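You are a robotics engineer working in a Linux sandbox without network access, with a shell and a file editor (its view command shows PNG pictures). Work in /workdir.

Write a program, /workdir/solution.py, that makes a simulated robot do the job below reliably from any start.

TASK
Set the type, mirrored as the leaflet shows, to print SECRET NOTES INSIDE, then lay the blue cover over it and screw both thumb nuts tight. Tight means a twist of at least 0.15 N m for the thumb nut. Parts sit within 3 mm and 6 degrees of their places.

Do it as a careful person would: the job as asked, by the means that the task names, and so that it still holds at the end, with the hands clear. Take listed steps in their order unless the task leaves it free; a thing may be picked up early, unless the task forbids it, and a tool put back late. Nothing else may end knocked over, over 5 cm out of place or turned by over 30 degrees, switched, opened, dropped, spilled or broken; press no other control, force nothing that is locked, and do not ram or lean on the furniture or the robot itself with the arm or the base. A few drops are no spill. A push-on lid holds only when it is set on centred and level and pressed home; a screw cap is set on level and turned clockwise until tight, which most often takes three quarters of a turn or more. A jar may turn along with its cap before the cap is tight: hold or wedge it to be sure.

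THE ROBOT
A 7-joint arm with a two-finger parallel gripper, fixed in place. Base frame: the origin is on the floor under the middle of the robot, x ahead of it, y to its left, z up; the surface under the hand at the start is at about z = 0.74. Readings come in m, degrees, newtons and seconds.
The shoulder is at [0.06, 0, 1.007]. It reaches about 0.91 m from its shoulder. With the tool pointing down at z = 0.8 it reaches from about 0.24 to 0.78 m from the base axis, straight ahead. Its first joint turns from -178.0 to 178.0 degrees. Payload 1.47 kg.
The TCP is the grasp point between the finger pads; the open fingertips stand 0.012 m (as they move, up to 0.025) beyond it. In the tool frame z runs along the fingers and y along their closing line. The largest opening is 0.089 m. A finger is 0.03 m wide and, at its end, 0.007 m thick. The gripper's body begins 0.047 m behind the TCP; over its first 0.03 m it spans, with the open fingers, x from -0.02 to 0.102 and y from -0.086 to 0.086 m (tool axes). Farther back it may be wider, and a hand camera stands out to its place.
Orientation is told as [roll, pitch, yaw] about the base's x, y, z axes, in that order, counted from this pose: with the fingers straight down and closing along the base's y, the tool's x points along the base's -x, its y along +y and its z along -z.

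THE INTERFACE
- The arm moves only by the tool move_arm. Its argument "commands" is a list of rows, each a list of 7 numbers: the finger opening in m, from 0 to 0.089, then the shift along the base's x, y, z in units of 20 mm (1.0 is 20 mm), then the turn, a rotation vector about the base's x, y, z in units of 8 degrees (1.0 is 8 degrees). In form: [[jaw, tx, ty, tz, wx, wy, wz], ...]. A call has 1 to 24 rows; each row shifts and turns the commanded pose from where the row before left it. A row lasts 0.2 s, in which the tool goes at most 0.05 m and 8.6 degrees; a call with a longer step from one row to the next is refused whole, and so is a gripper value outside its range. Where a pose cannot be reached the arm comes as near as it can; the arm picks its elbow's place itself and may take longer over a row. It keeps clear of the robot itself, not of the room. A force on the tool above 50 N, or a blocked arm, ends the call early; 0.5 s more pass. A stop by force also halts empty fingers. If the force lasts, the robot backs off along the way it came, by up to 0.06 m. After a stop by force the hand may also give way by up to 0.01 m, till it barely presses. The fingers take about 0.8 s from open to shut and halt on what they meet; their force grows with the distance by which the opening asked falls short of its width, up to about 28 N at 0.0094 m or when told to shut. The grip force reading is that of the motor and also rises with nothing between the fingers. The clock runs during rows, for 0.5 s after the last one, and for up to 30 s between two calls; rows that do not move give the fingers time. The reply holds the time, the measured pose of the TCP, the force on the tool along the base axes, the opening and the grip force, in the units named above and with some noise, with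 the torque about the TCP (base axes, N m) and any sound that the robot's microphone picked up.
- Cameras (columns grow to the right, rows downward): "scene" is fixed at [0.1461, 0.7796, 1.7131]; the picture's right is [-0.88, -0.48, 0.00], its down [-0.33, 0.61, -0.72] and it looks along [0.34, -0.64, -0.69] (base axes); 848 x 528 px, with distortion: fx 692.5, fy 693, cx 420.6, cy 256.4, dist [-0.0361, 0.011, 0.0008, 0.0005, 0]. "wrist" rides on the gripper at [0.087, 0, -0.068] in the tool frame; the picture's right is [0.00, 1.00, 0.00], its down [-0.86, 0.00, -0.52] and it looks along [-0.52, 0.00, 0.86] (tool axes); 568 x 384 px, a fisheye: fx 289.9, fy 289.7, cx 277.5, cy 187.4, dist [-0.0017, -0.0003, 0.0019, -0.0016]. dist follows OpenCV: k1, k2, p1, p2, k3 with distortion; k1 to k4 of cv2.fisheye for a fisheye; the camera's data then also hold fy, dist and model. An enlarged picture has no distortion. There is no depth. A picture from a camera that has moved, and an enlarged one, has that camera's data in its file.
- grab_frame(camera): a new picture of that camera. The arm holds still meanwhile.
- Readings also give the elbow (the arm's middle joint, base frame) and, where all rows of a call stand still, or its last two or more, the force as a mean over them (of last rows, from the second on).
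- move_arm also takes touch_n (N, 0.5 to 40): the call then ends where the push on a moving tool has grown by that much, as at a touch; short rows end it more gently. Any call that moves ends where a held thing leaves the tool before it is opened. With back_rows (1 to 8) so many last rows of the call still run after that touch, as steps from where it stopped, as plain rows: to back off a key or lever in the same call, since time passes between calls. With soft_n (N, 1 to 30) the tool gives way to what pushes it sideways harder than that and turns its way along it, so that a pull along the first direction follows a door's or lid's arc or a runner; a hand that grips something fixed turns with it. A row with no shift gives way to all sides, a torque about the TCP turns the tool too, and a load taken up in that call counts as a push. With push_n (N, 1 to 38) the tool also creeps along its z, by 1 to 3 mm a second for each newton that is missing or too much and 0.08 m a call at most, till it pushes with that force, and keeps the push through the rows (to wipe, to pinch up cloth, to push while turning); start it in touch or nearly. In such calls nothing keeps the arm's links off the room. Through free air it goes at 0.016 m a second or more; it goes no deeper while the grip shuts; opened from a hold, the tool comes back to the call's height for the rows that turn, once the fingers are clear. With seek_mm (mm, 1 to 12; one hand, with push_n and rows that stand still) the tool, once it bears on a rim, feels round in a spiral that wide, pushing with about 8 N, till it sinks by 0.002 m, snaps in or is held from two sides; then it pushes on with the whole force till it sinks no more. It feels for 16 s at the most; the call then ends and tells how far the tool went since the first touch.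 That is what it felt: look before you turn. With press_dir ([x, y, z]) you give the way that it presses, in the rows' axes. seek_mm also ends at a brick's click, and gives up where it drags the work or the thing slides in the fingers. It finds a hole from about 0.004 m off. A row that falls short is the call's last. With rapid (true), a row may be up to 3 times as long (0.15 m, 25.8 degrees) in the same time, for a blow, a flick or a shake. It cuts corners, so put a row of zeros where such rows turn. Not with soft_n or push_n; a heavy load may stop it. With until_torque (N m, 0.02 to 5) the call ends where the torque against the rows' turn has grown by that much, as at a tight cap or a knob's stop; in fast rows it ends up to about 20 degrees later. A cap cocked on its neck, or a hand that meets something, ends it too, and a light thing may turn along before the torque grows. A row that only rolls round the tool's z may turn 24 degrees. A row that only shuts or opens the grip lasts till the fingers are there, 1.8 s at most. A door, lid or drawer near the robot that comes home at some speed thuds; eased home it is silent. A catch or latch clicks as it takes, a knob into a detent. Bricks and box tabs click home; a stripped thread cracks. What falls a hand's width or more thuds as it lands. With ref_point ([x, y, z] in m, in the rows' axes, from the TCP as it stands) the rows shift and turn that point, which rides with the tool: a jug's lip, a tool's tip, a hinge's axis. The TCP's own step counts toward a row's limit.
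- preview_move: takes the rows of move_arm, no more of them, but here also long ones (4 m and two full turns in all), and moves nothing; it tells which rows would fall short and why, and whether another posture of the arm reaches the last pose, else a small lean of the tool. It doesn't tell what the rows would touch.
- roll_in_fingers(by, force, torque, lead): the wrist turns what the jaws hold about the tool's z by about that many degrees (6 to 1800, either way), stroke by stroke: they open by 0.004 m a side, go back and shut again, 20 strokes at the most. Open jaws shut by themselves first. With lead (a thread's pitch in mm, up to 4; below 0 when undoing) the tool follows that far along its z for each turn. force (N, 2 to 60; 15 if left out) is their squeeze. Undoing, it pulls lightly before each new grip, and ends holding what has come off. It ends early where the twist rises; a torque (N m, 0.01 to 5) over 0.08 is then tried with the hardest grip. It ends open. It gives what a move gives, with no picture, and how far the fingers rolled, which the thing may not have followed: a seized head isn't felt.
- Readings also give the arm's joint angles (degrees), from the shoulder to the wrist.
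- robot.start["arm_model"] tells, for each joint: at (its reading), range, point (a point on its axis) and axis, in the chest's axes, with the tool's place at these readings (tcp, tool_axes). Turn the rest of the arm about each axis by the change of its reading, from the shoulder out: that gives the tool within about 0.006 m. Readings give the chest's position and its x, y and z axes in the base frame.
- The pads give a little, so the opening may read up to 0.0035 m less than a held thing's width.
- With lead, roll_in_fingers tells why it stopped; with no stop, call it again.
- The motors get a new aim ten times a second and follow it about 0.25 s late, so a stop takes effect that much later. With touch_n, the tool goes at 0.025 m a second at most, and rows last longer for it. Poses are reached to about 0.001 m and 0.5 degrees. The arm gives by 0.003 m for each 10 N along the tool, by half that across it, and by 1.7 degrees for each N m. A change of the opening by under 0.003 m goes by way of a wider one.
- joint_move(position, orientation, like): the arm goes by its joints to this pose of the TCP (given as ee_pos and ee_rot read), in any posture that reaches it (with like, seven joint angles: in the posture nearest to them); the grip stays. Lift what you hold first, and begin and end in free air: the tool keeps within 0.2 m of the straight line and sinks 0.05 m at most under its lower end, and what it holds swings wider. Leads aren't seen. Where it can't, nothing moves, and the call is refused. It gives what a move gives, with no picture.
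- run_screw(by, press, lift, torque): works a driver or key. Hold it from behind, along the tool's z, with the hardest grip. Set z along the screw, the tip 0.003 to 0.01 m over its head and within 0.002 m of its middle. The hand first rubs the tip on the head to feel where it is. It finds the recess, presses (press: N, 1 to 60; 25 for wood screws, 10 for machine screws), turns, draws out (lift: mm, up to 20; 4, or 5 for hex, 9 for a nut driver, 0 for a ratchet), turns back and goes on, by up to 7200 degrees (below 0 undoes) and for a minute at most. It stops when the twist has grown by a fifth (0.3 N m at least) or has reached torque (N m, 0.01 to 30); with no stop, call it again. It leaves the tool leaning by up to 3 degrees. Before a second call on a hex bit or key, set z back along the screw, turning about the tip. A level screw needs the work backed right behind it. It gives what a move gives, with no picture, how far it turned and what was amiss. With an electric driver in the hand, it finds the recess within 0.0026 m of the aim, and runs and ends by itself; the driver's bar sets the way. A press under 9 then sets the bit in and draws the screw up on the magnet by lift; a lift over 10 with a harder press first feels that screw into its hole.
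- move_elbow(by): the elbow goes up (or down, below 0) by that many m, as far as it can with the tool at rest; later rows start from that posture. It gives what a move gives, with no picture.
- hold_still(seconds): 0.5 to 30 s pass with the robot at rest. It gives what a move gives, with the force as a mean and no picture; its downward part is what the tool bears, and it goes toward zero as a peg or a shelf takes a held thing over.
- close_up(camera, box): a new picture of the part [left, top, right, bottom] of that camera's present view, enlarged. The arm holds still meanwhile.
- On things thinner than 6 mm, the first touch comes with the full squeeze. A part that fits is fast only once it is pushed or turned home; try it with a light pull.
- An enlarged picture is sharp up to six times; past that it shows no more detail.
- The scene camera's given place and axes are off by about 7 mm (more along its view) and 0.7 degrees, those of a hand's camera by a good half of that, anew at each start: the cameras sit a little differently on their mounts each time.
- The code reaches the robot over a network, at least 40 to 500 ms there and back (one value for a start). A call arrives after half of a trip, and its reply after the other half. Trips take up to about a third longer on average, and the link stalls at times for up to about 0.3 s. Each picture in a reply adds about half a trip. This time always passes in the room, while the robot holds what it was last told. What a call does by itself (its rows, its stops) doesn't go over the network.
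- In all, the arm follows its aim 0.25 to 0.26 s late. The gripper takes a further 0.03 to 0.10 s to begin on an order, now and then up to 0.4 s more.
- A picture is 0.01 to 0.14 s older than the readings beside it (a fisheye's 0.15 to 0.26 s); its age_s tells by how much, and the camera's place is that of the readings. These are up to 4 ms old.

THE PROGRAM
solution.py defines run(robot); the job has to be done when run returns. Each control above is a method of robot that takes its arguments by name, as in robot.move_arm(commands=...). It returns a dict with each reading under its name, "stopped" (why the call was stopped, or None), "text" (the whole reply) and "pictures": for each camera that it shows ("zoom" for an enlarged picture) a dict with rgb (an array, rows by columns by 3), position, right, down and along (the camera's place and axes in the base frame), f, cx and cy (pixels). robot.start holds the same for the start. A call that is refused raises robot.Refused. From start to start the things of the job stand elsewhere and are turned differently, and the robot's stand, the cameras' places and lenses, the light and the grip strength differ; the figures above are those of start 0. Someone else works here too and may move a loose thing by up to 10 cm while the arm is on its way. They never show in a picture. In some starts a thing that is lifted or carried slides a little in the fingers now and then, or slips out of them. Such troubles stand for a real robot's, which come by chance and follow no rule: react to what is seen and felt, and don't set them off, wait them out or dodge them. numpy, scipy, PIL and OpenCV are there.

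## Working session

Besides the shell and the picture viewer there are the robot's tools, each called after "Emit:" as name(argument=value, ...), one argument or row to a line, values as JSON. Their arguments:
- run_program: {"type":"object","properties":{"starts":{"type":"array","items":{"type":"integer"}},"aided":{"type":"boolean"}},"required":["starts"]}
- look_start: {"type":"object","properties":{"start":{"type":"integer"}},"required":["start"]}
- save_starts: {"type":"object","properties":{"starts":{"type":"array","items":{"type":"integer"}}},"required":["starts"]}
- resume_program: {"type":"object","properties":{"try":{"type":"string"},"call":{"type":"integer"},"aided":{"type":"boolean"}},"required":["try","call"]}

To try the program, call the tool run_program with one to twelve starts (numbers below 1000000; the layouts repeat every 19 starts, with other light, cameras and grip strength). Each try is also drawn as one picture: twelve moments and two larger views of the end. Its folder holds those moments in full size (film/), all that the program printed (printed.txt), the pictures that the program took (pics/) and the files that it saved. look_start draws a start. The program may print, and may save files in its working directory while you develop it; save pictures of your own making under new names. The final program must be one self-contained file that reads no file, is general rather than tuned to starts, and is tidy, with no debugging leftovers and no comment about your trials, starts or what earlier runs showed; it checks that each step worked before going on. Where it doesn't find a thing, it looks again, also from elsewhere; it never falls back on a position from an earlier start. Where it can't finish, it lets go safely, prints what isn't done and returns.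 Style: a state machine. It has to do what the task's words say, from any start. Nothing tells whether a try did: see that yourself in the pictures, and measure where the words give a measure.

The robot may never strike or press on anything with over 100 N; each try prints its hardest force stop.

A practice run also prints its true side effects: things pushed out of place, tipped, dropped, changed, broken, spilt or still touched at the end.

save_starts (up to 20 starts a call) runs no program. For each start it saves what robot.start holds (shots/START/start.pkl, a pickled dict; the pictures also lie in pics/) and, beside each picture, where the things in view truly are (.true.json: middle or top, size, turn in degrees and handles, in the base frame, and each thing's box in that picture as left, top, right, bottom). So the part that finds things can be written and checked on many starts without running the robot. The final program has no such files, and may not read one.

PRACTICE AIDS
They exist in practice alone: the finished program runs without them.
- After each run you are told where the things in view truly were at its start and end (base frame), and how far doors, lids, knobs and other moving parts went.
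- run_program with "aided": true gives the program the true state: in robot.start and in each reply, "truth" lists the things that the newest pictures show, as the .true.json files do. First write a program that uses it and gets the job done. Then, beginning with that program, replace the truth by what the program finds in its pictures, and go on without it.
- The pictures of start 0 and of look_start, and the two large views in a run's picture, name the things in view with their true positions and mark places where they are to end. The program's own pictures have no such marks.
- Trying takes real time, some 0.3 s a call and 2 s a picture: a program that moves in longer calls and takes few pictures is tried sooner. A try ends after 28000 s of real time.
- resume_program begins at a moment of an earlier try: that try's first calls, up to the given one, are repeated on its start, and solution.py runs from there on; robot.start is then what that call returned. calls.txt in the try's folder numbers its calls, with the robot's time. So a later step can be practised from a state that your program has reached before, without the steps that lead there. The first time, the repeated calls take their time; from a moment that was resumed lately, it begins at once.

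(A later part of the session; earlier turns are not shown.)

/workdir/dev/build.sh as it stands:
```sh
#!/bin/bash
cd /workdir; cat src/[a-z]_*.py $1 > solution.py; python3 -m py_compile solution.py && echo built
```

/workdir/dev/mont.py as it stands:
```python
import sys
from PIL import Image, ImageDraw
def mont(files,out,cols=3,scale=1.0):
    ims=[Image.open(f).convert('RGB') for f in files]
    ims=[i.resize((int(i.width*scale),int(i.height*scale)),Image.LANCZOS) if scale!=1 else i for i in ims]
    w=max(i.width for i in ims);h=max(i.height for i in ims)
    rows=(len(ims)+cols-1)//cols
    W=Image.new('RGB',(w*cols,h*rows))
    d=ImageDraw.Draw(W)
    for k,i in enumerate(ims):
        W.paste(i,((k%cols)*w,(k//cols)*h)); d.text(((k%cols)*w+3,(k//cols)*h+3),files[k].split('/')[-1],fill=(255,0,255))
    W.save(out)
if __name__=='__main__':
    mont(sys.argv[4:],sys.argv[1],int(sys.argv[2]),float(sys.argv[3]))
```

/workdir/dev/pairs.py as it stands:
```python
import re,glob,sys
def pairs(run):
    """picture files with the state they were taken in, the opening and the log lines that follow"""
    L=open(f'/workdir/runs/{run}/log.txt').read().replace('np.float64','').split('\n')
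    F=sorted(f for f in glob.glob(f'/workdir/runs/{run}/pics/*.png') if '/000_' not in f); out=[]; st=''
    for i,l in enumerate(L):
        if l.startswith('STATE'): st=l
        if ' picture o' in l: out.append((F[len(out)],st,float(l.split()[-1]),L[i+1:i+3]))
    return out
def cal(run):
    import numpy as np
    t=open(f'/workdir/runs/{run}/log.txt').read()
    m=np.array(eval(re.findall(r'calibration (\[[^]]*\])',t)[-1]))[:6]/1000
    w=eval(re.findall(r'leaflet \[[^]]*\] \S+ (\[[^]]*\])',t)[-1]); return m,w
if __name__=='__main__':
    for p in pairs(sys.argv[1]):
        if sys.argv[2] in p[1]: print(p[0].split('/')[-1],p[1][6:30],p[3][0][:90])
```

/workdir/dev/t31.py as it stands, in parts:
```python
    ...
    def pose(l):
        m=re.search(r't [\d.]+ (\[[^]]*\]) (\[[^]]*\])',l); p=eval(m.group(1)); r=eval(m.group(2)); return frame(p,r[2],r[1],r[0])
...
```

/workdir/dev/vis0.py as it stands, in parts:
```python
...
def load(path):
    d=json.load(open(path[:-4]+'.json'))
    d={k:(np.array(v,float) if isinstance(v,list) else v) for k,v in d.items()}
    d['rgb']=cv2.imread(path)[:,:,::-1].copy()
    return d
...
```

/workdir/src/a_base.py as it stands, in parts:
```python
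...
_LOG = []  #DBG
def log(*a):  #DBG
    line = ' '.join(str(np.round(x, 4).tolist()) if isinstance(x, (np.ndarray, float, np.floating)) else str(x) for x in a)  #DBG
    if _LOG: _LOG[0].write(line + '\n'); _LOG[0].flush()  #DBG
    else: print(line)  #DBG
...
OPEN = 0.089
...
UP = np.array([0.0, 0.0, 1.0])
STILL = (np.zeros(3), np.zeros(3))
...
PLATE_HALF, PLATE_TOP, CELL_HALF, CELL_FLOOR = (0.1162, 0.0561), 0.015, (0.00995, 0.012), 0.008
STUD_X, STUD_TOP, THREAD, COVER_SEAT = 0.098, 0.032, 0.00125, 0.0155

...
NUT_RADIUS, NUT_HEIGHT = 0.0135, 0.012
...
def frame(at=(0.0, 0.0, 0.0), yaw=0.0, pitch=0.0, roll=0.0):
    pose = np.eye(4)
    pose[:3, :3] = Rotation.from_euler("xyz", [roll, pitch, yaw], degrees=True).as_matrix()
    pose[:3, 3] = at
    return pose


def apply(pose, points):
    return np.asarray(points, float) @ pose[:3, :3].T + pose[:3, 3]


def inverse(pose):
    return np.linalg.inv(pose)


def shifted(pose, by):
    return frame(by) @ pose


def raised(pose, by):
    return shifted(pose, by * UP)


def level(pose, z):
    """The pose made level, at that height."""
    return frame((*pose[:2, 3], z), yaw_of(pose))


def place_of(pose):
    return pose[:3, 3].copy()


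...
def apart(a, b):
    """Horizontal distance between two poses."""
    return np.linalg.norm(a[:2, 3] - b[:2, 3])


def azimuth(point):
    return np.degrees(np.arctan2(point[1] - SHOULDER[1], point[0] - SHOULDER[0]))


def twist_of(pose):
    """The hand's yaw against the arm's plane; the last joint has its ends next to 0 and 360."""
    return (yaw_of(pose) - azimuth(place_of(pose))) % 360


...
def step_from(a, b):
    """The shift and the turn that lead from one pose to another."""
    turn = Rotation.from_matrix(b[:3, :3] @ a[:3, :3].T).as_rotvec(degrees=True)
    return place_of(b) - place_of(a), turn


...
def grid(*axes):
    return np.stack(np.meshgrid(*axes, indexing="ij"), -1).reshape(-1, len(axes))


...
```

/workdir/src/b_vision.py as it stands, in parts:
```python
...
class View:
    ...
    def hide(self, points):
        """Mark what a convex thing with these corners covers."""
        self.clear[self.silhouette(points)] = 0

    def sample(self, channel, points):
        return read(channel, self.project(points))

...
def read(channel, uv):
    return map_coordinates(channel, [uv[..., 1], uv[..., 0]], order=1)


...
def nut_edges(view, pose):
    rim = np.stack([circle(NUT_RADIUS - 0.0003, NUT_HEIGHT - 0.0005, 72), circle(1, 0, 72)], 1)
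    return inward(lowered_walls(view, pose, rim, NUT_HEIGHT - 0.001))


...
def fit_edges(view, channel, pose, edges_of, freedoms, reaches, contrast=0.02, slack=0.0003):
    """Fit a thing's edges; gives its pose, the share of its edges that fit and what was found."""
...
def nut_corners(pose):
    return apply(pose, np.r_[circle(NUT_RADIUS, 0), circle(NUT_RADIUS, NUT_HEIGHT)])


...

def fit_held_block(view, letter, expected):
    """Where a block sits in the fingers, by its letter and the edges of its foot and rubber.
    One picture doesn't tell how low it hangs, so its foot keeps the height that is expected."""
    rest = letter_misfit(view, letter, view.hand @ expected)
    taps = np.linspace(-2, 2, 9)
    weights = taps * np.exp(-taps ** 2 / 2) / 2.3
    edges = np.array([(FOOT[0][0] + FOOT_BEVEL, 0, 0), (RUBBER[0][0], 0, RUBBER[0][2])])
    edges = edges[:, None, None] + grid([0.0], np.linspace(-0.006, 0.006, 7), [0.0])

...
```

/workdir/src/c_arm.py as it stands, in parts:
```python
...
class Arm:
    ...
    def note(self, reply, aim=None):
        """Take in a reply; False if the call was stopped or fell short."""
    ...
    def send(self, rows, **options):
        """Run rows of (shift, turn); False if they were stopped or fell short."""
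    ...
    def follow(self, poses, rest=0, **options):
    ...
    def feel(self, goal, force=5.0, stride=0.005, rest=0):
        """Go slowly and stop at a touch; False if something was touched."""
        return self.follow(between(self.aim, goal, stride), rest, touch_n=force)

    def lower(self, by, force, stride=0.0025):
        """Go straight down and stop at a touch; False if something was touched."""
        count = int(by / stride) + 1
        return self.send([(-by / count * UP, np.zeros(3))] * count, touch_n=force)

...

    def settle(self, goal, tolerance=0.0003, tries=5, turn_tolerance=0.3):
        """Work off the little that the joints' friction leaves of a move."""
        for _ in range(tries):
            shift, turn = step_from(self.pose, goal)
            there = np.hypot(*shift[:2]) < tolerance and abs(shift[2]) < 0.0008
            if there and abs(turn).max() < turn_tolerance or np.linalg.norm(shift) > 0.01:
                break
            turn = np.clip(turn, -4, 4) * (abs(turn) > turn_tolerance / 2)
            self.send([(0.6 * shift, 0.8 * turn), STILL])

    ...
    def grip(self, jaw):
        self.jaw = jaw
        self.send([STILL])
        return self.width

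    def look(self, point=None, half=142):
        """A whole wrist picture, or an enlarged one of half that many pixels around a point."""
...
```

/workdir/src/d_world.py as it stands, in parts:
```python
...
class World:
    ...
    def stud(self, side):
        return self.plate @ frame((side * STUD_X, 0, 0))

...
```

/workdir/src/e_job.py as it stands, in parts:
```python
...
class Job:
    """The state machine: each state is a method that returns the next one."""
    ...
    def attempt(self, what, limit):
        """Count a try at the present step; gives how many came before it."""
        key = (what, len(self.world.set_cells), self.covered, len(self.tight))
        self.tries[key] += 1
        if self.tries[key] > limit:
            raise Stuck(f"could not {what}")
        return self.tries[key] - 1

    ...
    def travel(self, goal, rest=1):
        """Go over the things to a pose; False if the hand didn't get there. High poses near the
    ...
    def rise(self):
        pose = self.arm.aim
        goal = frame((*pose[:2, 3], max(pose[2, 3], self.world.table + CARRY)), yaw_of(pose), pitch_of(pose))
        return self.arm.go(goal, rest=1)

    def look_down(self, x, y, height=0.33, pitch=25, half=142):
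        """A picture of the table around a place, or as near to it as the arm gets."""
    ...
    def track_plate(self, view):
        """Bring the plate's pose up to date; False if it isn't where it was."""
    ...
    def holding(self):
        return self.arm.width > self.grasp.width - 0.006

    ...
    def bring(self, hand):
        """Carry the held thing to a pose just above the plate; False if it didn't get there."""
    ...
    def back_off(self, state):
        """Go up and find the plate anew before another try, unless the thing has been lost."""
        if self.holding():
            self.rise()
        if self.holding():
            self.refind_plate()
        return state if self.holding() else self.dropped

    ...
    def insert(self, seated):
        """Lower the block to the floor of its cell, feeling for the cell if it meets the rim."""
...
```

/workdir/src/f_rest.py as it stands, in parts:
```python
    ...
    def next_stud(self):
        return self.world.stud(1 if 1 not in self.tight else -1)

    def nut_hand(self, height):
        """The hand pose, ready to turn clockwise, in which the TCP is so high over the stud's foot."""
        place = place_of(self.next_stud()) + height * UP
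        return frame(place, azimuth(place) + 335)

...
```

View /workdir/dev/m.png

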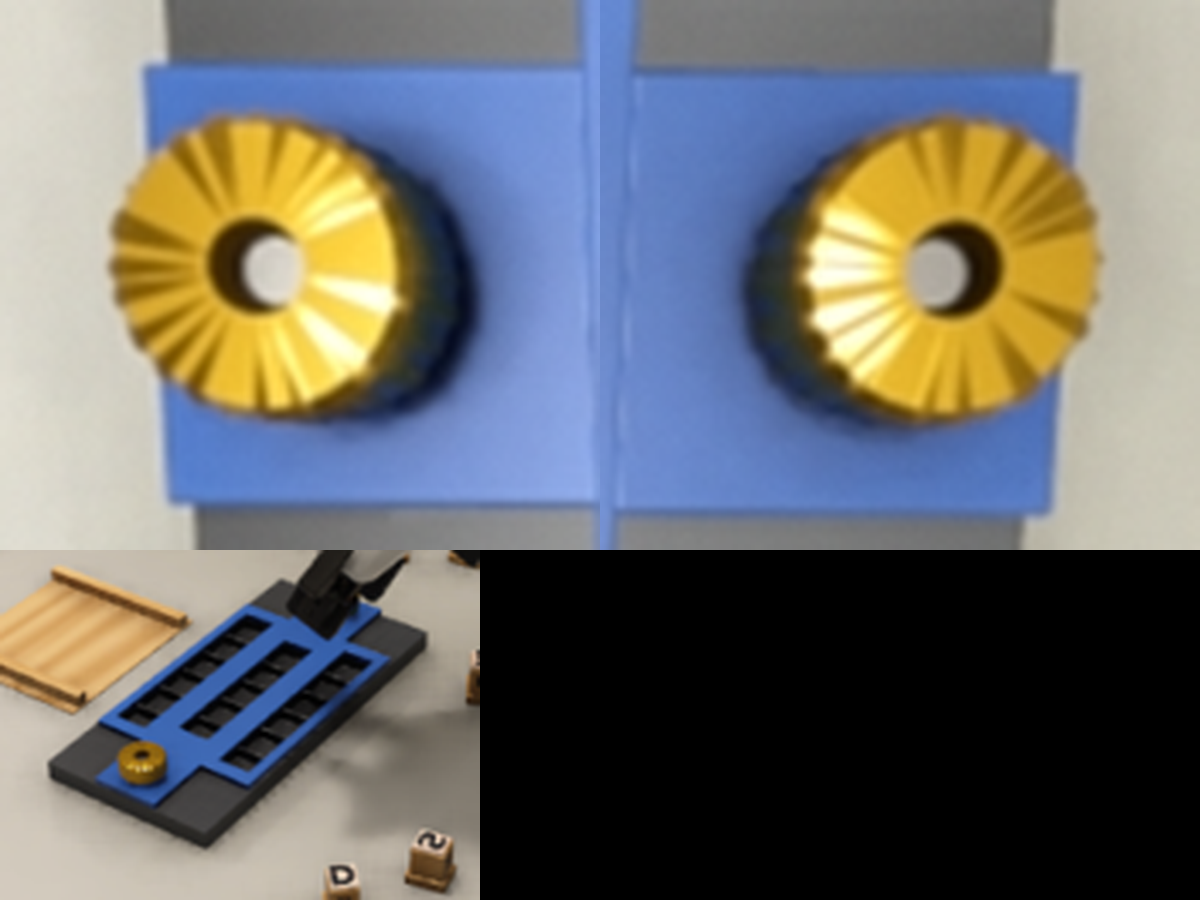

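```bash
cd /workdir && ls shots | head -30; ls shots/1 shots/1/pics; python3 - <<'E'
import json,glob,collections
seen=collections.OrderedDict()
for f in sorted(glob.glob('/workdir/shots/*/pics/*.true.json')+glob.glob('/workdir/shots/*/*.true.json')):
    d=json.load(open(f))
    L=d if isinstance(d,list) else d.get('things',d)
    for t in L:
        n=t['name'] if isinstance(t,dict) else t
        if n not in seen: seen[n]=(f,t)
for n,(f,t) in seen.items(): print(n,f[9:],json.dumps(t)[:330])
E
```

```text
0
1
10
11
12
13
14
15
16
17
18
2
3
4
5
6
7
8
9
shots/1:
pics
start.pkl

shots/1/pics:
000_scene.json
000_scene.png
000_scene.true.json
000_wrist.json
000_wrist.png
000_wrist.true.json
type block shots/0/pics/000_scene.true.json {"name": "type block", "centre": [0.598, -0.277, 0.756], "size": [0.019, 0.023, 0.032], "yaw": 78.0, "tilt": 0, "foot_top_z": [0.74, 0.771], "box": [466, 205, 481, 223]}
```

```bash
cd /workdir && cat dev/notype.py; cat > dev/x4.py <<'E'

def engage(self):
    arm=self.arm; robot=arm.robot
    def mean(tag,n=3):
        arm.send([STILL]*n); log(tag,arm.reply.get('mean force'),arm.reply['ft_torque'],arm.pose[2,3],twist_of(arm.pose))
    def scene():
        cam=robot.start['pictures']['scene']
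        ray=np.array([cam['right'],cam['down'],cam['along']])@(place_of(self.next_stud())+0.02*UP-cam['position'])
        u,v=ray[:2]/ray[2]*cam['f']+[cam['cx'],cam['cy']]
        robot.close_up(camera='scene',box=[int(u-45),int(v-35),int(u+45),int(v+35)]); log('scene picture')
    def roll(**k):
        r=robot.roll_in_fingers(**k); log('ROLL',k,repr(r['text'][-700:]),[x for x in r.keys()]); arm.note(r); arm.jaw=min(arm.width,0.04)
    mean('rest')
    arm.lower(0.006,7.0,0.001); mean('lowered')
    arm.send([(-0.002*UP,np.zeros(3))]); mean('pushed')
    a=arm.aim; piv=place_of(a@self.hold)
    poses=[frame(piv-0.0013*(i+1)/40*UP,-7.7*(i+1))@frame(-piv)@a for i in range(40)]
    arm.follow(poses); mean('turned')
    arm.send([(0.0045*UP,np.zeros(3))]); mean('pull')
    arm.send([(-0.002*UP,np.zeros(3))]); mean('back')
    z=arm.pose[2,3]-self.world.table
    arm.grip(0.036); arm.roll(250-twist_of(arm.aim))
    def centre(z,tw):
        p=place_of(self.next_stud())+z*UP; return frame(p,azimuth(p)+tw)
    view=arm.look(apply(arm.pose,(-0.03,0,-0.02)),150); view.hide(nut_corners(arm.pose@self.hold)); self.track_plate(view)
    arm.settle(centre(z,250),0.0004,3)
    if not self.tight:
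        roll(by=1800,force=15,torque=0.22,lead=1.5)
        arm.look(place_of(self.next_stud())+0.03*UP,60)
        roll(by=200,force=30,torque=0.3,lead=1.5)
        arm.look(place_of(self.next_stud())+0.03*UP,60)
    else:
        for k in range(6):
            arm.roll(335-twist_of(arm.aim))
            arm.settle(centre(0.049,335),0.0004,3)
            arm.grip(0.0)
            arm.send([(-0.002*UP,np.zeros(3))]); mean('pressed',2)
            ok=arm.roll(25-twist_of(arm.aim),until_torque=0.12); mean('stroke',2)
            arm.grip(0.036)
            if not ok: break
        arm.roll(300-twist_of(arm.aim))
        arm.settle(centre(0.049,300),0.0004,3)
        arm.look(place_of(self.next_stud())+0.03*UP,60)
        arm.grip(0.0)
        arm.send([(-0.003*UP,np.zeros(3))]); mean('pressed',2)
        for i in range(12):
            arm.roll(-4); mean('tight',2)
        arm.grip(0.036); arm.roll(300-twist_of(arm.aim))
        arm.settle(centre(0.049,300),0.0004,3)
        arm.look(place_of(self.next_stud())+0.03*UP,60)
        roll(by=200,force=30,torque=0.22,lead=1.5)
        arm.look(place_of(self.next_stud())+0.03*UP,60)
    arm.grip(0.036); self.rise()
    x,y,_=place_of(self.world.plate); v=self.look_down(x,y,0.24,25,165); self.track_plate(v)
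    self.travel(shifted(self.arm.aim,(-0.05,-0.15,0.0))); scene()
    self.tight.append(1 if 1 not in self.tight else -1)
    return self.choose
Job.engage=engage
E
cat dev/notype.py dev/x4.py > dev/x.py; dev/build.sh dev/x.py
```

```text
Job.next_cell=lambda self: None
Job.missing=lambda self: Counter(["nut"] * (2 - len(self.tight)) + ["cover"] * (not self.covered)) - Counter(thing.kind for thing in self.world.things)
def _ct(self):
    self.world.type=[1]; self.refind_plate(); return self.choose
Job.check_type=_ct
Job.track_type=lambda self,view: True
built
```

Emit:
run_program(
  starts=[1],
)

```text
start 1: the program ran to its end; ended at 502 s after 266 calls; force stops 0; side effects: none; picture: runs/020_start1/film.png
truly, at the start (base frame, m): type block middle [0.404, 0.146, 0.756], turned 100.0 degrees; type block middle [0.438, -0.154, 0.756], turned -156.0 degrees; type block middle [0.759, 0.241, 0.756], turned 105.0 degrees; type block middle [0.548, -0.144, 0.756], turned -85.0 degrees; type block middle [0.594, -0.118, 0.756], turned -54.0 degrees; type block middle [0.543, 0.409, 0.756], turned -39.0 degrees; type block middle [0.377, -0.135, 0.756], turned -151.0 degrees; type block middle [0.655, -0.111, 0.756], turned -17.0 degrees; type block middle [0.496, 0.365, 0.756], turned -31.0 degrees; type block middle [0.768, 0.296, 0.756], turned -72.0 degrees; type block middle [0.766, -0.167, 0.756], turned 56.0 degrees; type block middle [0.402, -0.072, 0.756], turned -94.0 degrees; type block middle [0.741, -0.089, 0.756], turned 2.0 degrees; type block middle [0.433, 0.251, 0.756], turned -111.0 degrees; type block middle [0.65, 0.432, 0.756], turned -128.0 degrees; type block middle [0.429, 0.194, 0.756], turned 41.0 degrees
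truly, at the end (base frame, m): type block middle [0.404, 0.146, 0.756], turned 100.0 degrees; type block middle [0.438, -0.154, 0.756], turned -156.0 degrees; type block middle [0.759, 0.241, 0.756], turned 105.0 degrees; type block middle [0.548, -0.144, 0.756], turned -85.0 degrees; type block middle [0.594, -0.118, 0.756], turned -54.0 degrees; type block middle [0.543, 0.409, 0.756], turned -39.0 degrees; type block middle [0.377, -0.135, 0.756], turned -151.0 degrees; type block middle [0.655, -0.111, 0.756], turned -17.0 degrees; type block middle [0.496, 0.365, 0.756], turned -31.0 degrees; type block middle [0.768, 0.296, 0.756], turned -72.0 degrees; type block middle [0.766, -0.167, 0.756], turned 56.0 degrees; type block middle [0.402, -0.072, 0.756], turned -94.0 degrees; type block middle [0.741, -0.089, 0.756], turned 2.0 degrees; type block middle [0.433, 0.251, 0.756], turned -111.0 degrees; type block middle [0.65, 0.432, 0.756], turned -128.0 degrees; type block middle [0.429, 0.194, 0.756], turned 41.0 degrees
```

```bash
cd /workdir && grep -E "^(rest|lowered|pushed|turned|pull|back|nut on|pressed|stroke|slow|tight|nut touches|held nut|STATE|ROLL|plate |cover on|cover low)" runs/020_start1/log.txt | tail -62 | sed 's/joint angles.*chest axes[^\\]*\\n//; s/\] \[.time.*//' | cut -c1-620; ls runs/020_start1/pics/*.png | tail -20 | xargs -n1 basename | tr '\n' ' '
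```

```text
plate [569.5467, 80.5454] -90.1188 share 1.0
cover on [-0.2135, -0.8076, 1.4278] 0.0693 0.2017 0.5777
STATE choose 189 ('cover', [0.7114, 0.0802, 0.7517], -90)
STATE fetch 189 ('nut', [0.6835, 0.23, 0.74], 0)
STATE start_nut 199 ('nut', [0.6844, 0.2305, 0.74], 0)
held nut [-0.5875, 0.0, 0.001] [-0.1532, 0.0, -27.0884] 0.7727 44
plate [570.0861, 80.3957] -90.114 share 0.6774
nut touches [-0.2254, 0.1615, -0.6692]
STATE engage 218 ('nut', [0.6844, 0.2305, 0.74], 0)
rest [-0.37, 0.18, -0.27] [-0.03, 0.0, 0.0] 0.7986 335.293
lowered [-0.64, 0.14, -0.73] [-0.01, 0.0, 0.05] 0.7982 335.2934
pushed [0.12, 0.22, -0.58] [-0.01, 0.0, 0.01] 0.7966 335.259
turned [-0.13, 0.13, -5.32] [-0.02, -0.02, -0.02] 0.7956 27.3805
pull [-0.37, 2.03, -6.36] [-0.1, -0.05, 0.05] 0.7987 27.3899
back [-0.23, 1.02, -5.4] [0.04, 0.02, 0.05] 0.7978 27.0582
plate [571.3057, 80.1408] -90.1882 share 0.5
ROLL {'by': 1800, 'force': 15, 'torque': 0.22, 'lead': 1.5} 'time: 264.3\nee_pos: [0.5711, -0.0196, 0.7949]\nee_rot: [0.7, 0.0, -12.8]\ncontact_force: [-0.7, 0.8, -0.5]\nmean force: [-0.26, -0.1, 0.05]\nft_torque: [0.0, 0.01, -0.03]\nwidth: 0.0407\nfinger_force: 0.1\nfingers rolled: 1160.0\nstrokes: 7' ['stopped', 'text', 'time', 'ee_pos', 'ee_rot', 'contact_force', 'mean force', 'ft_torque', 'width', 'finger_force', 'joint angles', 'elbow', 'chest position', 'chest axes', 'fingers rolled', 'strokes', 'pictures']
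ROLL {'by': 200, 'force': 30, 'torque': 0.3, 'lead': 1.5} 'time: 291.0\nee_pos: [0.5701, -0.0191, 0.7941]\nee_rot: [-0.4, 0.2, 147.3]\ncontact_force: [-0.2, -0.1, 0.1]\nmean force: [-0.04, -0.05, -0.13]\nft_torque: [-0.01, -0.01, 0.01]\nwidth: 0.0407\nfinger_force: 0.1\nfingers rolled: 200.0\nstrokes: 3' ['stopped', 'text', 'time', 'ee_pos', 'ee_rot', 'contact_force', 'mean force', 'ft_torque', 'width', 'finger_force', 'joint angles', 'elbow', 'chest position', 'chest axes', 'fingers rolled', 'strokes', 'pictures']
plate [569.9636, 79.3506] -90.0136 share 1.0
STATE choose 481 ('nut', [0.6844, 0.2305, 0.74], 0)
STATE fetch 481 ('nut', [0.6051, -0.1706, 0.74], 0)
STATE start_nut 492 ('nut', [0.6064, -0.1711, 0.74], 0)
held nut [-0.2875, 0.0, 0.0] [0.154, 0.0, -27.1509] 0.7955 44
plate [570.4267, 78.9678] -89.9563 share 0.7
nut touches [-0.3528, 0.1523, -1.1333]
STATE engage 524 ('nut', [0.6064, -0.1711, 0.74], 0)
rest [-0.61, 0.25, -0.71] [0.02, 0.02, -0.01] 0.7981 334.8541
lowered [-1.15, 1.82, 0.5] [0.06, 0.03, 0.03] 0.7958 334.9306
pushed [-2.58, 0.58, 3.76] [-0.05, 0.11, 0.0] 0.7958 334.8306
turned [-0.84, 1.49, 2.6] [-0.03, -0.01, -0.02] 0.7943 26.9489
pull [-0.27, 2.44, -5.23] [0.12, 0.01, -0.01] 0.7959 27.1248
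back [0.16, 1.48, -4.54] [-0.04, -0.04, 0.01] 0.7945 27.1063
plate [569.958, 78.6239] -90.3256 share 0.5
pressed [-2.99, 0.98, 4.27] [-0.03, 0.06, -0.06] 0.7891 335.3051
stroke [0.04, 0.2, 0.04] [-0.05, -0.02, -0.04] 0.7875 25.185
pressed [-1.96, 0.63, 4.19] [0.04, 0.04, 0.0] 0.7896 335.021
stroke [-3.49, 1.49, 3.2] [0.09, 0.12, -0.03] 0.7882 25.4737
pressed [-2.23, -0.93, 3.9] [0.01, 0.02, -0.03] 0.7888 334.8459
stroke [0.45, 2.68, 2.11] [0.04, -0.02, 0.02] 0.7876 25.5713
pressed [-2.96, -1.19, 3.22] [-0.02, 0.04, 0.02] 0.7882 334.9669
stroke [-4.11, -2.8, 1.69] [-0.1, 0.01, 0.0] 0.7868 25.2036
pressed [-2.06, -0.98, 3.76] [-0.02, 0.05, 0.01] 0.7891 335.1498
stroke [-6.17, -0.28, 4.85] [-0.03, 0.14, 0.01] 0.7876 25.596
pressed [-0.95, -0.15, 2.64] [-0.06, 0.03, 0.03] 0.7889 334.8982
stroke [-0.72, 0.91, -0.04] [0.0, -0.01, -0.02] 0.7877 25.7918
pressed [-2.63, -1.21, 5.73] [-0.06, 0.12, -0.01] 0.7891 299.7332
tight [-2.95, -0.68, 5.32] [0.0, 0.05, 0.04] 0.7891 296.1332
tight [-3.05, -1.03, 5.74] [-0.02, 0.08, 0.04] 0.7891 292.1332
tight [-2.94, -1.02, 5.59] [0.0, 0.07, 0.06] 0.7891 288.1433
tight [-2.17, -1.71, 5.35] [-0.01, 0.03, 0.05] 0.789 284.2429
tight [-3.47, -2.67, 6.39] [0.0, 0.06, 0.05] 0.7885 279.9453
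tight [-3.34, -1.89, 4.41] [-0.05, 0.06, -0.05] 0.7882 275.7287
tight [-2.87, -2.05, 4.28] [0.04, 0.04, 0.06] 0.788 272.0512
tight [-3.26, -1.66, 4.72] [-0.03, 0.05, 0.06] 0.7881 268.0758
tight [-2.43, -2.11, 4.25] [0.0, -0.02, 0.13] 0.788 264.2626
tight [-1.82, -0.66, 3.62] [0.03, 0.05, 0.08] 0.7879 260.3585
tight [-1.68, -0.84, 3.52] [-0.05, -0.11, 0.2] 0.7878 256.2484
tight [-1.66, -0.65, 3.61] [-0.02, -0.09, 0.16] 0.7875 251.9855
ROLL {'by': 200, 'force': 30, 'torque': 0.22, 'lead': 1.5} 'time: 492.1\nee_pos: [0.5704, 0.1764, 0.7894]\nee_rot: [0.0, 0.3, -54.1]\ncontact_force: [-0.6, -0.4, 0.3]\nmean force: [-0.11, 0.09, -0.12]\nft_torque: [-0.01, 0.0, 0.0]\nwidth: 0.0406\nfinger_force: 0.1\nfingers rolled: 1.0\nstrokes: 2\nstopped: the twist at the wrist rose to the torque asked for' ['stopped', 'text', 'time', 'ee_pos', 'ee_rot', 'contact_force', 'mean force', 'ft_torque', 'width', 'finger_force', 'joint angles', 'elbow', 'chest position', 'chest axes', 'fingers rolled', 'strokes', 'pictures']
plate [570.2665, 78.7392] -90.0627 share 1.0
STATE choose 934 ('nut', [0.6064, -0.1711, 0.74], 0)
STATE finish 934 ('nut', [0.6064, -0.1711, 0.74], 0)
075_zoom.png 085_zoom.png 087_zoom.png 100_zoom.png 105_zoom.png 108_zoom.png 117_zoom.png 139_zoom.png 145_zoom.png 148_zoom.png 152_zoom.png 154_zoom.png 156_zoom.png 166_zoom.png 190_zoom.png 260_zoom.png 294_zoom.png 296_zoom.png 301_zoom.png 303_zoom.png 
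```

```bash
cd /workdir && python3 dev/pairs.py 020_start1 engage; python3 dev/mont.py dev/m.png 3 0.7 runs/020_start1/pics/{148,154,156,294,301,303}_zoom.png
```

```text
139_zoom.png engage 218 ('nut', [0.68 plate [571.3057, 80.1408] -90.1882 share 0.5
145_zoom.png engage 218 ('nut', [0.68 ROLL {'by': 200, 'force': 30, 'torque': 0.3, 'lead': 1.5} 'time: 291.0\nee_pos: [0.5701, -
148_zoom.png engage 218 ('nut', [0.68    #122 t 292.3 [0.5698, -0.0185, 0.7942] [-0.4, 0.2, 147.3] e [0.2, -0.0, 0.2] F [-0.2, -
152_zoom.png engage 218 ('nut', [0.68 plate [569.9636, 79.3506] -90.0136 share 1.0
166_zoom.png engage 524 ('nut', [0.60 plate [569.958, 78.6239] -90.3256 share 0.5
190_zoom.png engage 524 ('nut', [0.60    #225 t 449.5 [0.5705, 0.1764, 0.7891] [-0.2, 0.0, -41.2] e [0.4, -1.2, 0.9] F [-0.6, -0
260_zoom.png engage 524 ('nut', [0.60 ROLL {'by': 200, 'force': 30, 'torque': 0.22, 'lead': 1.5} 'time: 492.1\nee_pos: [0.5704, 
294_zoom.png engage 524 ('nut', [0.60    #260 t 493.4 [0.5701, 0.177, 0.7894] [0.0, 0.3, -54.1] e [-0.0, -0.1, 0.0] F [0.6, -0.7
296_zoom.png engage 524 ('nut', [0.60 plate [570.2665, 78.7392] -90.0627 share 1.0
```

View /workdir/dev/m.png

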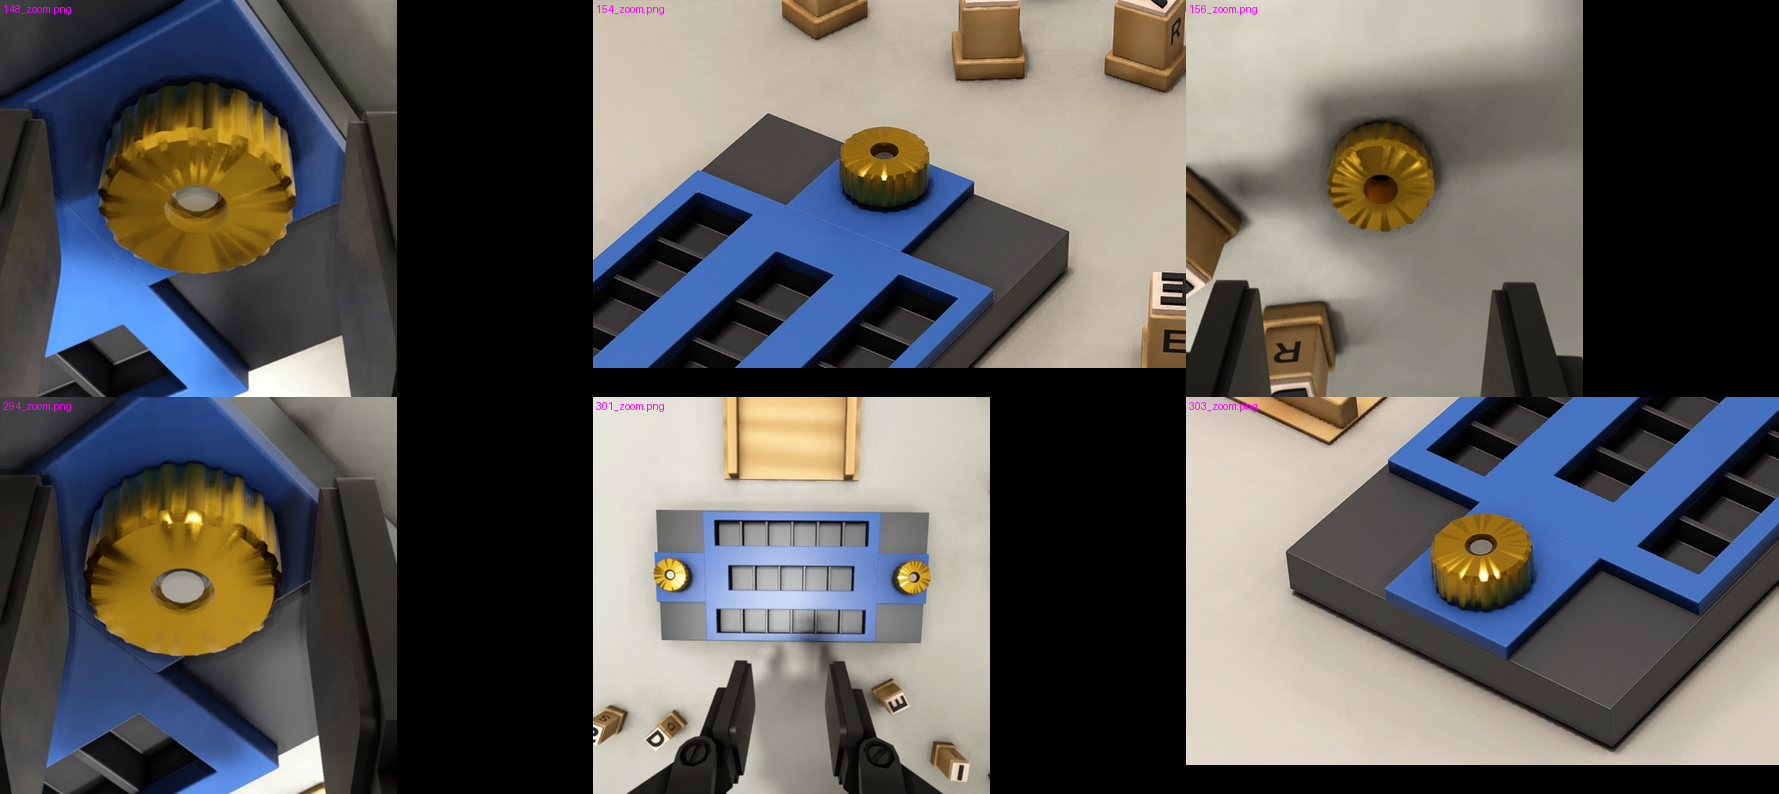

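```bash
cd /workdir && python3 - <<'E'
import re
p='src/b_vision.py'; s=open(p).read()
s=s.replace('''def fit_held_block(view''','''def stud_depth(view, near):
    """How far the grey end of the stud lies below the top of the nut, or None if it doesn't show."""
    def far_rim(view, pose):
        edges = nut_edges(view, pose)
        return edges[edges[:, 0, 2] > NUT_HEIGHT / 2]

    fits = [fit_edges(view, view.tint / 200, raised(near, by), far_rim, (0, 1), (0.003, 0.0015),
                      0.01, 0.0006) for by in (0, 0.003)]
    pose, share, _ = max(fits, key=lambda fit: fit[1])
    sight = apply(inverse(pose), view.eye) - NUT_HEIGHT * UP
    hole = grid(*[np.linspace(-0.004, 0.004, 33)] * 2, [NUT_HEIGHT])
    grey = hole[view.sample(view.warmth, apply(pose, hole)) < 0.12]
    log("stud", share, len(grey))  #DBG
    if share < 0.4 or len(grey) < 100:
        return None
    along = grey[:, :2] @ sight[:2] / np.linalg.norm(sight[:2])
    log("stud ends", np.percentile(along, [2, 50, 98]) * 1000, sight[2] / np.linalg.norm(sight[:2]))  #DBG
    return (np.percentile(along, 2) + STUD_END) * sight[2] / np.linalg.norm(sight[:2])


def fit_held_block(view''')
open(p,'w').write(s)
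p='src/a_base.py'; s=open(p).read()
s=s.replace("STUD_X, STUD_TOP, THREAD, COVER_SEAT = 0.098, 0.032, 0.00125, 0.0155","STUD_X, STUD_TOP, STUD_END, THREAD, COVER_SEAT = 0.098, 0.032, 0.003, 0.0015, 0.0155")
open(p,'w').write(s)
E
cat > dev/t40.py <<'E'
import sys; sys.path.insert(0,'dev')
from off import *; from pairs import *
run='020_start1'; m,w=cal(run); ims=[]
for n,op,side,pl in (('139',.036,1,(570.3,80.1,-90.1)),('145',.041,1,(570,79.4,-90)),('148',.041,1,(570,79.4,-90)),('166',.036,-1,(570,78.6,-90.2)),('190',.036,-1,(570.2,78.7,-90.1)),('260',.036,-1,(570.2,78.7,-90.1)),('294',.041,-1,(570.2,78.7,-90.1))):
    v=view(f'runs/{run}/pics/{n}_zoom.png',op,m,w)
    near=frame((pl[0]/1000,pl[1]/1000,0.74),pl[2])@frame((side*0.098,0,0.0195))
    print(n,stud_depth(v,near))
E
python3 dev/t40.py
```

```text
stud 0.975 0
139 None
stud 0.95 211
stud ends [1.3023, 2.5479, 3.8892] 1.0232
145 0.004402277058237241
stud 1.0 290
stud ends [0.4989, 2.246, 3.9095] 1.0226
148 0.003577990680907546
stud 0.35 44
166 None
stud 1.0 0
190 None
stud 0.9737 501
stud ends [-1.5726, 1.3358, 3.8404] 0.9817
260 0.0014011666957508824
stud 0.925 510
stud ends [-1.7102, 1.2842, 3.6991] 0.9921
294 0.0012796085247202022
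```

```bash
cd /workdir && python3 - <<'E'
p='src/a_base.py'; s=open(p).read()
s=s.replace("STUD_X, STUD_TOP, STUD_END, THREAD, COVER_SEAT = 0.098, 0.032, 0.003, 0.0015, 0.0155","STUD_X, STUD_TOP, STUD_END, THREAD, COVER_SEAT = 0.098, 0.032, 0.002, 0.0015, 0.0155\nNUT_SEAT, NUT_GRIP, NUT_OPENING = 0.0195, 0.05, 0.036")
open(p,'w').write(s)

p='src/c_arm.py'; s=open(p).read()
s=s.replace('''    def settle(self''','''    def twist(self, torque):
        """Turn what is between the fingers clockwise until it takes that torque; False if it didn't."""
        reply = self.robot.roll_in_fingers(by=200, force=30, torque=torque, lead=1000 * THREAD)
        self.note(reply)
        self.jaw = self.width
        return "rose to the torque" in (reply["stopped"] or "")

    def settle(self''')
open(p,'w').write(s)

p='src/f_rest.py'; s=open(p).read()
a=s.index('    def nut_hand'); 
s=s[:a]+'''    def nut_hand(self, height, twist=335):
        """The hand pose, ready to turn clockwise, in which the TCP is so high over the stud's foot."""
        place = place_of(self.next_stud()) + height * UP
        return frame(place, azimuth(place) + twist)

    def start_nut(self):
        """Set the held nut on its stud."""
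        arm = self.arm
        self.attempt("set a nut on its stud", 12)
        if not self.bring(self.nut_hand(STUD_TOP + 0.008) @ inverse(self.hold)):
            return self.back_off(self.start_nut)
        view = arm.look(apply(arm.pose @ self.hold, (-0.03, 0, 0)), 150)
        for freedom in (0, 2):
            pose, share, found = fit_edges(view, view.tint / 200, view.hand @ self.hold, nut_edges,
                                           (freedom,), (0.005, 0.002, 0.0015), 0.01, 0.0006)
            hold = inverse(view.hand) @ pose
            log("held nut", (place_of(hold) - place_of(self.hold)) * 1000, place_of(self.hold) * 1000, share, found[3])  #DBG
            if share > 0.4 and (apart(hold, self.hold) < 0.0013 or self.tries["missed the stud"] % 2):
                self.hold = hold
                break
        view.hide(nut_corners(pose))
        if not self.track_plate(view):
            return self.back_off(self.start_nut)
        ready = self.nut_hand(STUD_TOP + 0.003) @ inverse(self.hold)
        if arm.feel(ready, 3.0):
            arm.settle(ready)
            log("aim error", step_from(ready, arm.pose)[0] * 1000)  #DBG
            arm.lower(0.009, 5.0, 0.001)
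        log("nut touches", step_from(ready, arm.pose)[0] * 1000)  #DBG
        return self.thread_nut if self.holding() else self.dropped

    def thread_nut(self):
        """Turn the nut under a light push, and try with a light pull whether the thread has taken it."""
        arm = self.arm
        arm.send([STILL] * 4, push_n=8.0)
        nut = level(arm.pose @ self.hold, 0)
        log("nut sunk", (arm.pose @ self.hold)[2, 3] - self.world.table)  #DBG
        turns = np.linspace(0, 25 - twist_of(arm.aim), 41)[1:]
        arm.follow([nut @ frame(yaw=turn) @ inverse(nut) @ arm.aim for turn in turns], push_n=6.0)
        low = arm.pose[2, 3]
        arm.send([(0.0045 * UP, np.zeros(3))] + [STILL] * 3)
        pull = -arm.reply["mean force"][2]
        log("pull", pull, arm.pose[2, 3] - low, (arm.pose @ self.hold)[2, 3] - self.world.table)  #DBG
        if not self.holding():
            return self.dropped
        if pull > 2.0 or arm.pose[2, 3] < low + 0.0008:
            arm.send([(-0.002 * UP, np.zeros(3))])
            self.hold = None
            return self.turn_nut
        self.tries["missed the stud"] += 1
        sunk = self.world.table + STUD_TOP - (level(arm.pose, low) @ self.hold)[2, 3]
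        if abs(sunk) < 0.006:
            self.hold = raised(self.hold, sunk - 0.001)
        arm.send([(0.006 * UP, np.zeros(3))] * 2 + [STILL])
        arm.aim = arm.pose
        return self.start_nut

    def straddle(self, twist):
        """Let go of the nut, turn back and centre the open fingers on it; gives the picture."""
        arm = self.arm
        arm.grip(NUT_OPENING)
        arm.aim = arm.pose
        arm.roll(twist - twist_of(arm.aim))
        arm.feel(self.nut_hand(NUT_GRIP, twist), 4.0, rest=2)
        view = arm.look(apply(arm.pose, (-0.03, 0, -0.02)), 150)
        for height in (NUT_SEAT, STUD_TOP - 0.004):
            view.hide(nut_corners(raised(self.next_stud(), height)))
        self.track_plate(view)
        arm.settle(self.nut_hand(NUT_GRIP, twist), 0.0004, 3)

    def turn_nut(self):
        """Give the nut one stroke of the wrist."""
        arm = self.arm
        self.attempt("screw a nut down", 16)
        self.straddle(335)
        arm.grip(0.0)
        if not self.holding():
            return self.dropped
        arm.send([(-0.002 * UP, np.zeros(3))])
        free = arm.roll(25 - twist_of(arm.aim), until_torque=0.12)
        log("stroke", free, twist_of(arm.pose), arm.pose[2, 3] - self.world.table)  #DBG
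        return self.turn_nut if free else self.tighten_nut

    def tighten_nut(self):
        """Tighten the nut by torque, and see that it has come all the way down."""
        arm = self.arm
        torque = (0.3, 0.3, 0.26, 0.22, 0.2)[self.attempt("tighten a nut", 5)]
        self.straddle(250)
        tight = arm.twist(torque)
        seat = raised(self.next_stud(), NUT_SEAT)
        depth = stud_depth(arm.look(place_of(seat) + NUT_HEIGHT * UP, 60), seat)
        log("tight", tight, depth, arm.reply.get("fingers rolled"))  #DBG
        if not tight or depth is None or depth > 0.002:
            return self.turn_nut
        self.tight.append(-1 if 1 in self.tight else 1)
        self.rise()
        return self.choose

    # -- states: the end

    def finish(self):
        """Take the hand away."""
        self.arm.jaw = OPEN
        x, y, _ = place_of(self.world.plate)
        self.track_plate(self.look_down(x, y, 0.24, 25, 165))
        print("The type is set, the cover lies on it and both thumb nuts are tight.")

    def give_up(self, reason):
        print("Stopped:", reason)


def run(robot):
    _LOG.append(open('log.txt', 'w'))  #DBG
    Job(robot).run()
'''
open(p,'w').write(s)
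E
dev/build.sh
```

```text
built
```

Emit:
run_program(
  starts=[1,2,3,6],
)

```text
start 1: the program ran to its end; ended at 902 s after 527 calls; force stops 0; side effects: wj cover is still touched; picture: runs/021_start1/film.png
truly, at the start (base frame, m): type block middle [0.404, 0.146, 0.756], turned 100.0 degrees; type block middle [0.438, -0.154, 0.756], turned -156.0 degrees; type block middle [0.759, 0.241, 0.756], turned 105.0 degrees; type block middle [0.548, -0.144, 0.756], turned -85.0 degrees; type block middle [0.594, -0.118, 0.756], turned -54.0 degrees; type block middle [0.543, 0.409, 0.756], turned -39.0 degrees; type block middle [0.377, -0.135, 0.756], turned -151.0 degrees; type block middle [0.655, -0.111, 0.756], turned -17.0 degrees; type block middle [0.496, 0.365, 0.756], turned -31.0 degrees; type block middle [0.768, 0.296, 0.756], turned -72.0 degrees; type block middle [0.766, -0.167, 0.756], turned 56.0 degrees; type block middle [0.402, -0.072, 0.756], turned -94.0 degrees; type block middle [0.741, -0.089, 0.756], turned 2.0 degrees; type block middle [0.433, 0.251, 0.756], turned -111.0 degrees; type block middle [0.65, 0.432, 0.756], turned -128.0 degrees; type block middle [0.429, 0.194, 0.756], turned 41.0 degrees
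truly, at the end (base frame, m): type block middle [0.603, 0.024, 0.764], turned -91.0 degrees; type block middle [0.567, 0.101, 0.764], turned -91.0 degrees; type block middle [0.603, 0.068, 0.764], turned -91.0 degrees; type block middle [0.603, 0.09, 0.764], turned -91.0 degrees; type block middle [0.604, 0.112, 0.764], turned -91.0 degrees; type block middle [0.566, 0.079, 0.764], turned -91.0 degrees; type block middle [0.529, 0.047, 0.764], turned 89.0 degrees; type block middle [0.566, 0.057, 0.764], turned 89.0 degrees; type block middle [0.604, 0.134, 0.764], turned -91.0 degrees; type block middle [0.53, 0.135, 0.764], turned -91.0 degrees; type block middle [0.529, 0.069, 0.764], turned -91.0 degrees; type block middle [0.529, 0.025, 0.764], turned 89.0 degrees; type block middle [0.566, 0.035, 0.764], turned 89.0 degrees; type block middle [0.567, 0.123, 0.764], turned -91.0 degrees; type block middle [0.529, 0.091, 0.764], turned -91.0 degrees; type block middle [0.53, 0.113, 0.764], turned -91.0 degrees
Stopped: todo: return the cover

start 2: the program ran to its end; ended at 928 s after 540 calls; force stops 0; side effects: wj cover is still touched; picture: runs/021_start2/film.png
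truly, at the start (base frame, m): type block middle [0.435, -0.256, 0.756], turned -33.0 degrees; type block middle [0.745, 0.042, 0.756], turned 71.0 degrees; type block middle [0.362, 0.422, 0.756], turned -45.0 degrees; type block middle [0.383, 0.039, 0.756], turned 155.0 degrees; type block middle [0.744, -0.01, 0.756], turned -126.0 degrees; type block middle [0.51, 0.283, 0.756], turned -49.0 degrees; type block middle [0.718, -0.11, 0.756], turned -131.0 degrees; type block middle [0.689, -0.21, 0.756], turned 9.0 degrees; type block middle [0.405, 0.181, 0.756], turned 130.0 degrees; type block middle [0.382, 0.278, 0.756], turned 163.0 degrees; type block middle [0.548, -0.091, 0.756], turned 88.0 degrees; type block middle [0.591, 0.236, 0.756], turned -61.0 degrees; type block middle [0.353, 0.088, 0.756], turned 165.0 degrees; type block middle [0.631, 0.439, 0.756], turned -58.0 degrees; type block middle [0.733, 0.25, 0.756], turned -171.0 degrees; type block middle [0.356, 0.215, 0.756], turned -3.0 degrees
truly, at the end (base frame, m): type block middle [0.52, 0.124, 0.764], turned -90.0 degrees; type block middle [0.52, 0.102, 0.764], turned -90.0 degrees; type block middle [0.557, 0.069, 0.764], turned -90.0 degrees; type block middle [0.557, 0.091, 0.764], turned -90.0 degrees; type block middle [0.557, 0.047, 0.764], turned -90.0 degrees; type block middle [0.52, 0.08, 0.764], turned -90.0 degrees; type block middle [0.483, 0.047, 0.764], turned 90.0 degrees; type block middle [0.52, 0.058, 0.764], turned -90.0 degrees; type block middle [0.557, 0.135, 0.764], turned -90.0 degrees; type block middle [0.557, 0.113, 0.764], turned -90.0 degrees; type block middle [0.557, 0.025, 0.764], turned -90.0 degrees; type block middle [0.483, 0.025, 0.764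], turned 90.0 degrees; type block middle [0.52, 0.036, 0.764], turned -90.0 degrees; type block middle [0.483, 0.069, 0.764], turned -90.0 degrees; type block middle [0.483, 0.091, 0.764], turned -90.0 degrees; type block middle [0.483, 0.113, 0.764], turned -90.0 degrees
Stopped: todo: return the cover

start 3: the program ran to its end; ended at 540 s after 337 calls; force stops 0; side effects: wj type is still touched; picture: runs/021_start3/film.png
truly, at the start (base frame, m): type block middle [0.53, 0.241, 0.756], turned -5.0 degrees; type block middle [0.71, -0.163, 0.756], turned 35.0 degrees; type block middle [0.485, 0.348, 0.756], turned -139.0 degrees; type block middle [0.441, -0.095, 0.756], turned 77.0 degrees; type block middle [0.532, -0.136, 0.756], turned -67.0 degrees; type block middle [0.621, 0.231, 0.756], turned 129.0 degrees; type block middle [0.397, 0.047, 0.756], turned -88.0 degrees; type block middle [0.539, -0.199, 0.756], turned 49.0 degrees; type block middle [0.682, 0.313, 0.756], turned -89.0 degrees; type block middle [0.716, -0.064, 0.756], turned -36.0 degrees; type block middle [0.606, -0.209, 0.756], turned -15.0 degrees; type block middle [0.484, 0.259, 0.756], turned -21.0 degrees; type block middle [0.383, 0.092, 0.756], turned 85.0 degrees; type block middle [0.392, 0.185, 0.756], turned 151.0 degrees; type block middle [0.734, 0.271, 0.756], turned 139.0 degrees; type block middle [0.594, 0.419, 0.756], turned -147.0 degrees
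truly, at the end (base frame, m): type block middle [0.543, 0.129, 0.772], turned -50.0 degrees; type block middle [0.403, 0.164, 0.756], turned -154.0 degrees; type block middle [0.557, 0.069, 0.764], turned -90.0 degrees; type block middle [0.557, 0.091, 0.764], turned -90.0 degrees; type block middle [0.557, 0.047, 0.764], turned -90.0 degrees; type block middle [0.621, 0.231, 0.756], turned 129.0 degrees; type block middle [0.397, 0.047, 0.756], turned -88.0 degrees; type block middle [0.539, -0.199, 0.756], turned 49.0 degrees; type block middle [0.682, 0.313, 0.756], turned -89.0 degrees; type block middle [0.536, 0.047, 0.767], turned -20.0 degrees; type block middle [0.606, -0.209, 0.756], turned -15.0 degrees; type block middle [0.484, 0.259, 0.756], turned -21.0 degrees; type block middle [0.383, 0.092, 0.756], turned 85.0 degrees; type block middle [0.557, 0.025, 0.764], turned -90.0 degrees; type block middle [0.734, 0.271, 0.756], turned 139.0 degrees; type block middle [0.594, 0.419, 0.756], turned -147.0 degrees
Stopped: could not set E

start 6: the program ran to its end; ended at 885 s after 459 calls; force stops 0; side effects: none; picture: runs/021_start6/film.png
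truly, at the start (base frame, m): type block middle [0.415, -0.115, 0.756], turned -106.0 degrees; type block middle [0.356, -0.138, 0.756], turned 117.0 degrees; type block middle [0.479, 0.192, 0.756], turned -133.0 degrees; type block middle [0.583, -0.428, 0.756], turned 123.0 degrees; type block middle [0.653, -0.456, 0.756], turned -167.0 degrees; type block middle [0.538, 0.073, 0.756], turned 44.0 degrees; type block middle [0.429, -0.43, 0.756], turned -61.0 degrees; type block middle [0.747, -0.278, 0.756], turned 106.0 degrees; type block middle [0.667, 0.191, 0.756], turned 80.0 degrees; type block middle [0.492, 0.042, 0.756], turned -142.0 degrees; type block middle [0.441, -0.338, 0.756], turned 2.0 degrees; type block middle [0.367, 0.082, 0.756], turned 84.0 degrees; type block middle [0.581, -0.363, 0.756], turned -14.0 degrees; type block middle [0.626, 0.112, 0.756], turned -51.0 degrees; type block middle [0.399, 0.259, 0.756], turned 90.0 degrees; type block middle [0.426, -0.159, 0.756], turned 111.0 degrees
truly, at the end (base frame, m): type block middle [0.607, -0.175, 0.764], turned -90.0 degrees; type block middle [0.607, -0.087, 0.764], turned -90.0 degrees; type block middle [0.607, -0.131, 0.764], turned -89.0 degrees; type block middle [0.607, -0.109, 0.764], turned -91.0 degrees; type block middle [0.653, -0.456, 0.756], turned -167.0 degrees; type block middle [0.607, -0.065, 0.764], turned -90.0 degrees; type block middle [0.57, -0.164, 0.764], turned 90.0 degrees; type block middle [0.653, -0.308, 0.751], turned 179.0 degrees; type block middle [0.667, 0.191, 0.756], turned 80.0 degrees; type block middle [0.607, -0.153, 0.764], turned -90.0 degrees; type block middle [0.441, -0.338, 0.756], turned 2.0 degrees; type block middle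 [0.367, 0.082, 0.756], turned 84.0 degrees; type block middle [0.608, -0.363, 0.749], turned 147.0 degrees; type block middle [0.626, 0.112, 0.756], turned -51.0 degrees; type block middle [0.399, 0.259, 0.756], turned 90.0 degrees; type block middle [0.426, -0.159, 0.756], turned 111.0 degrees
Stopped: could not find O, N
```

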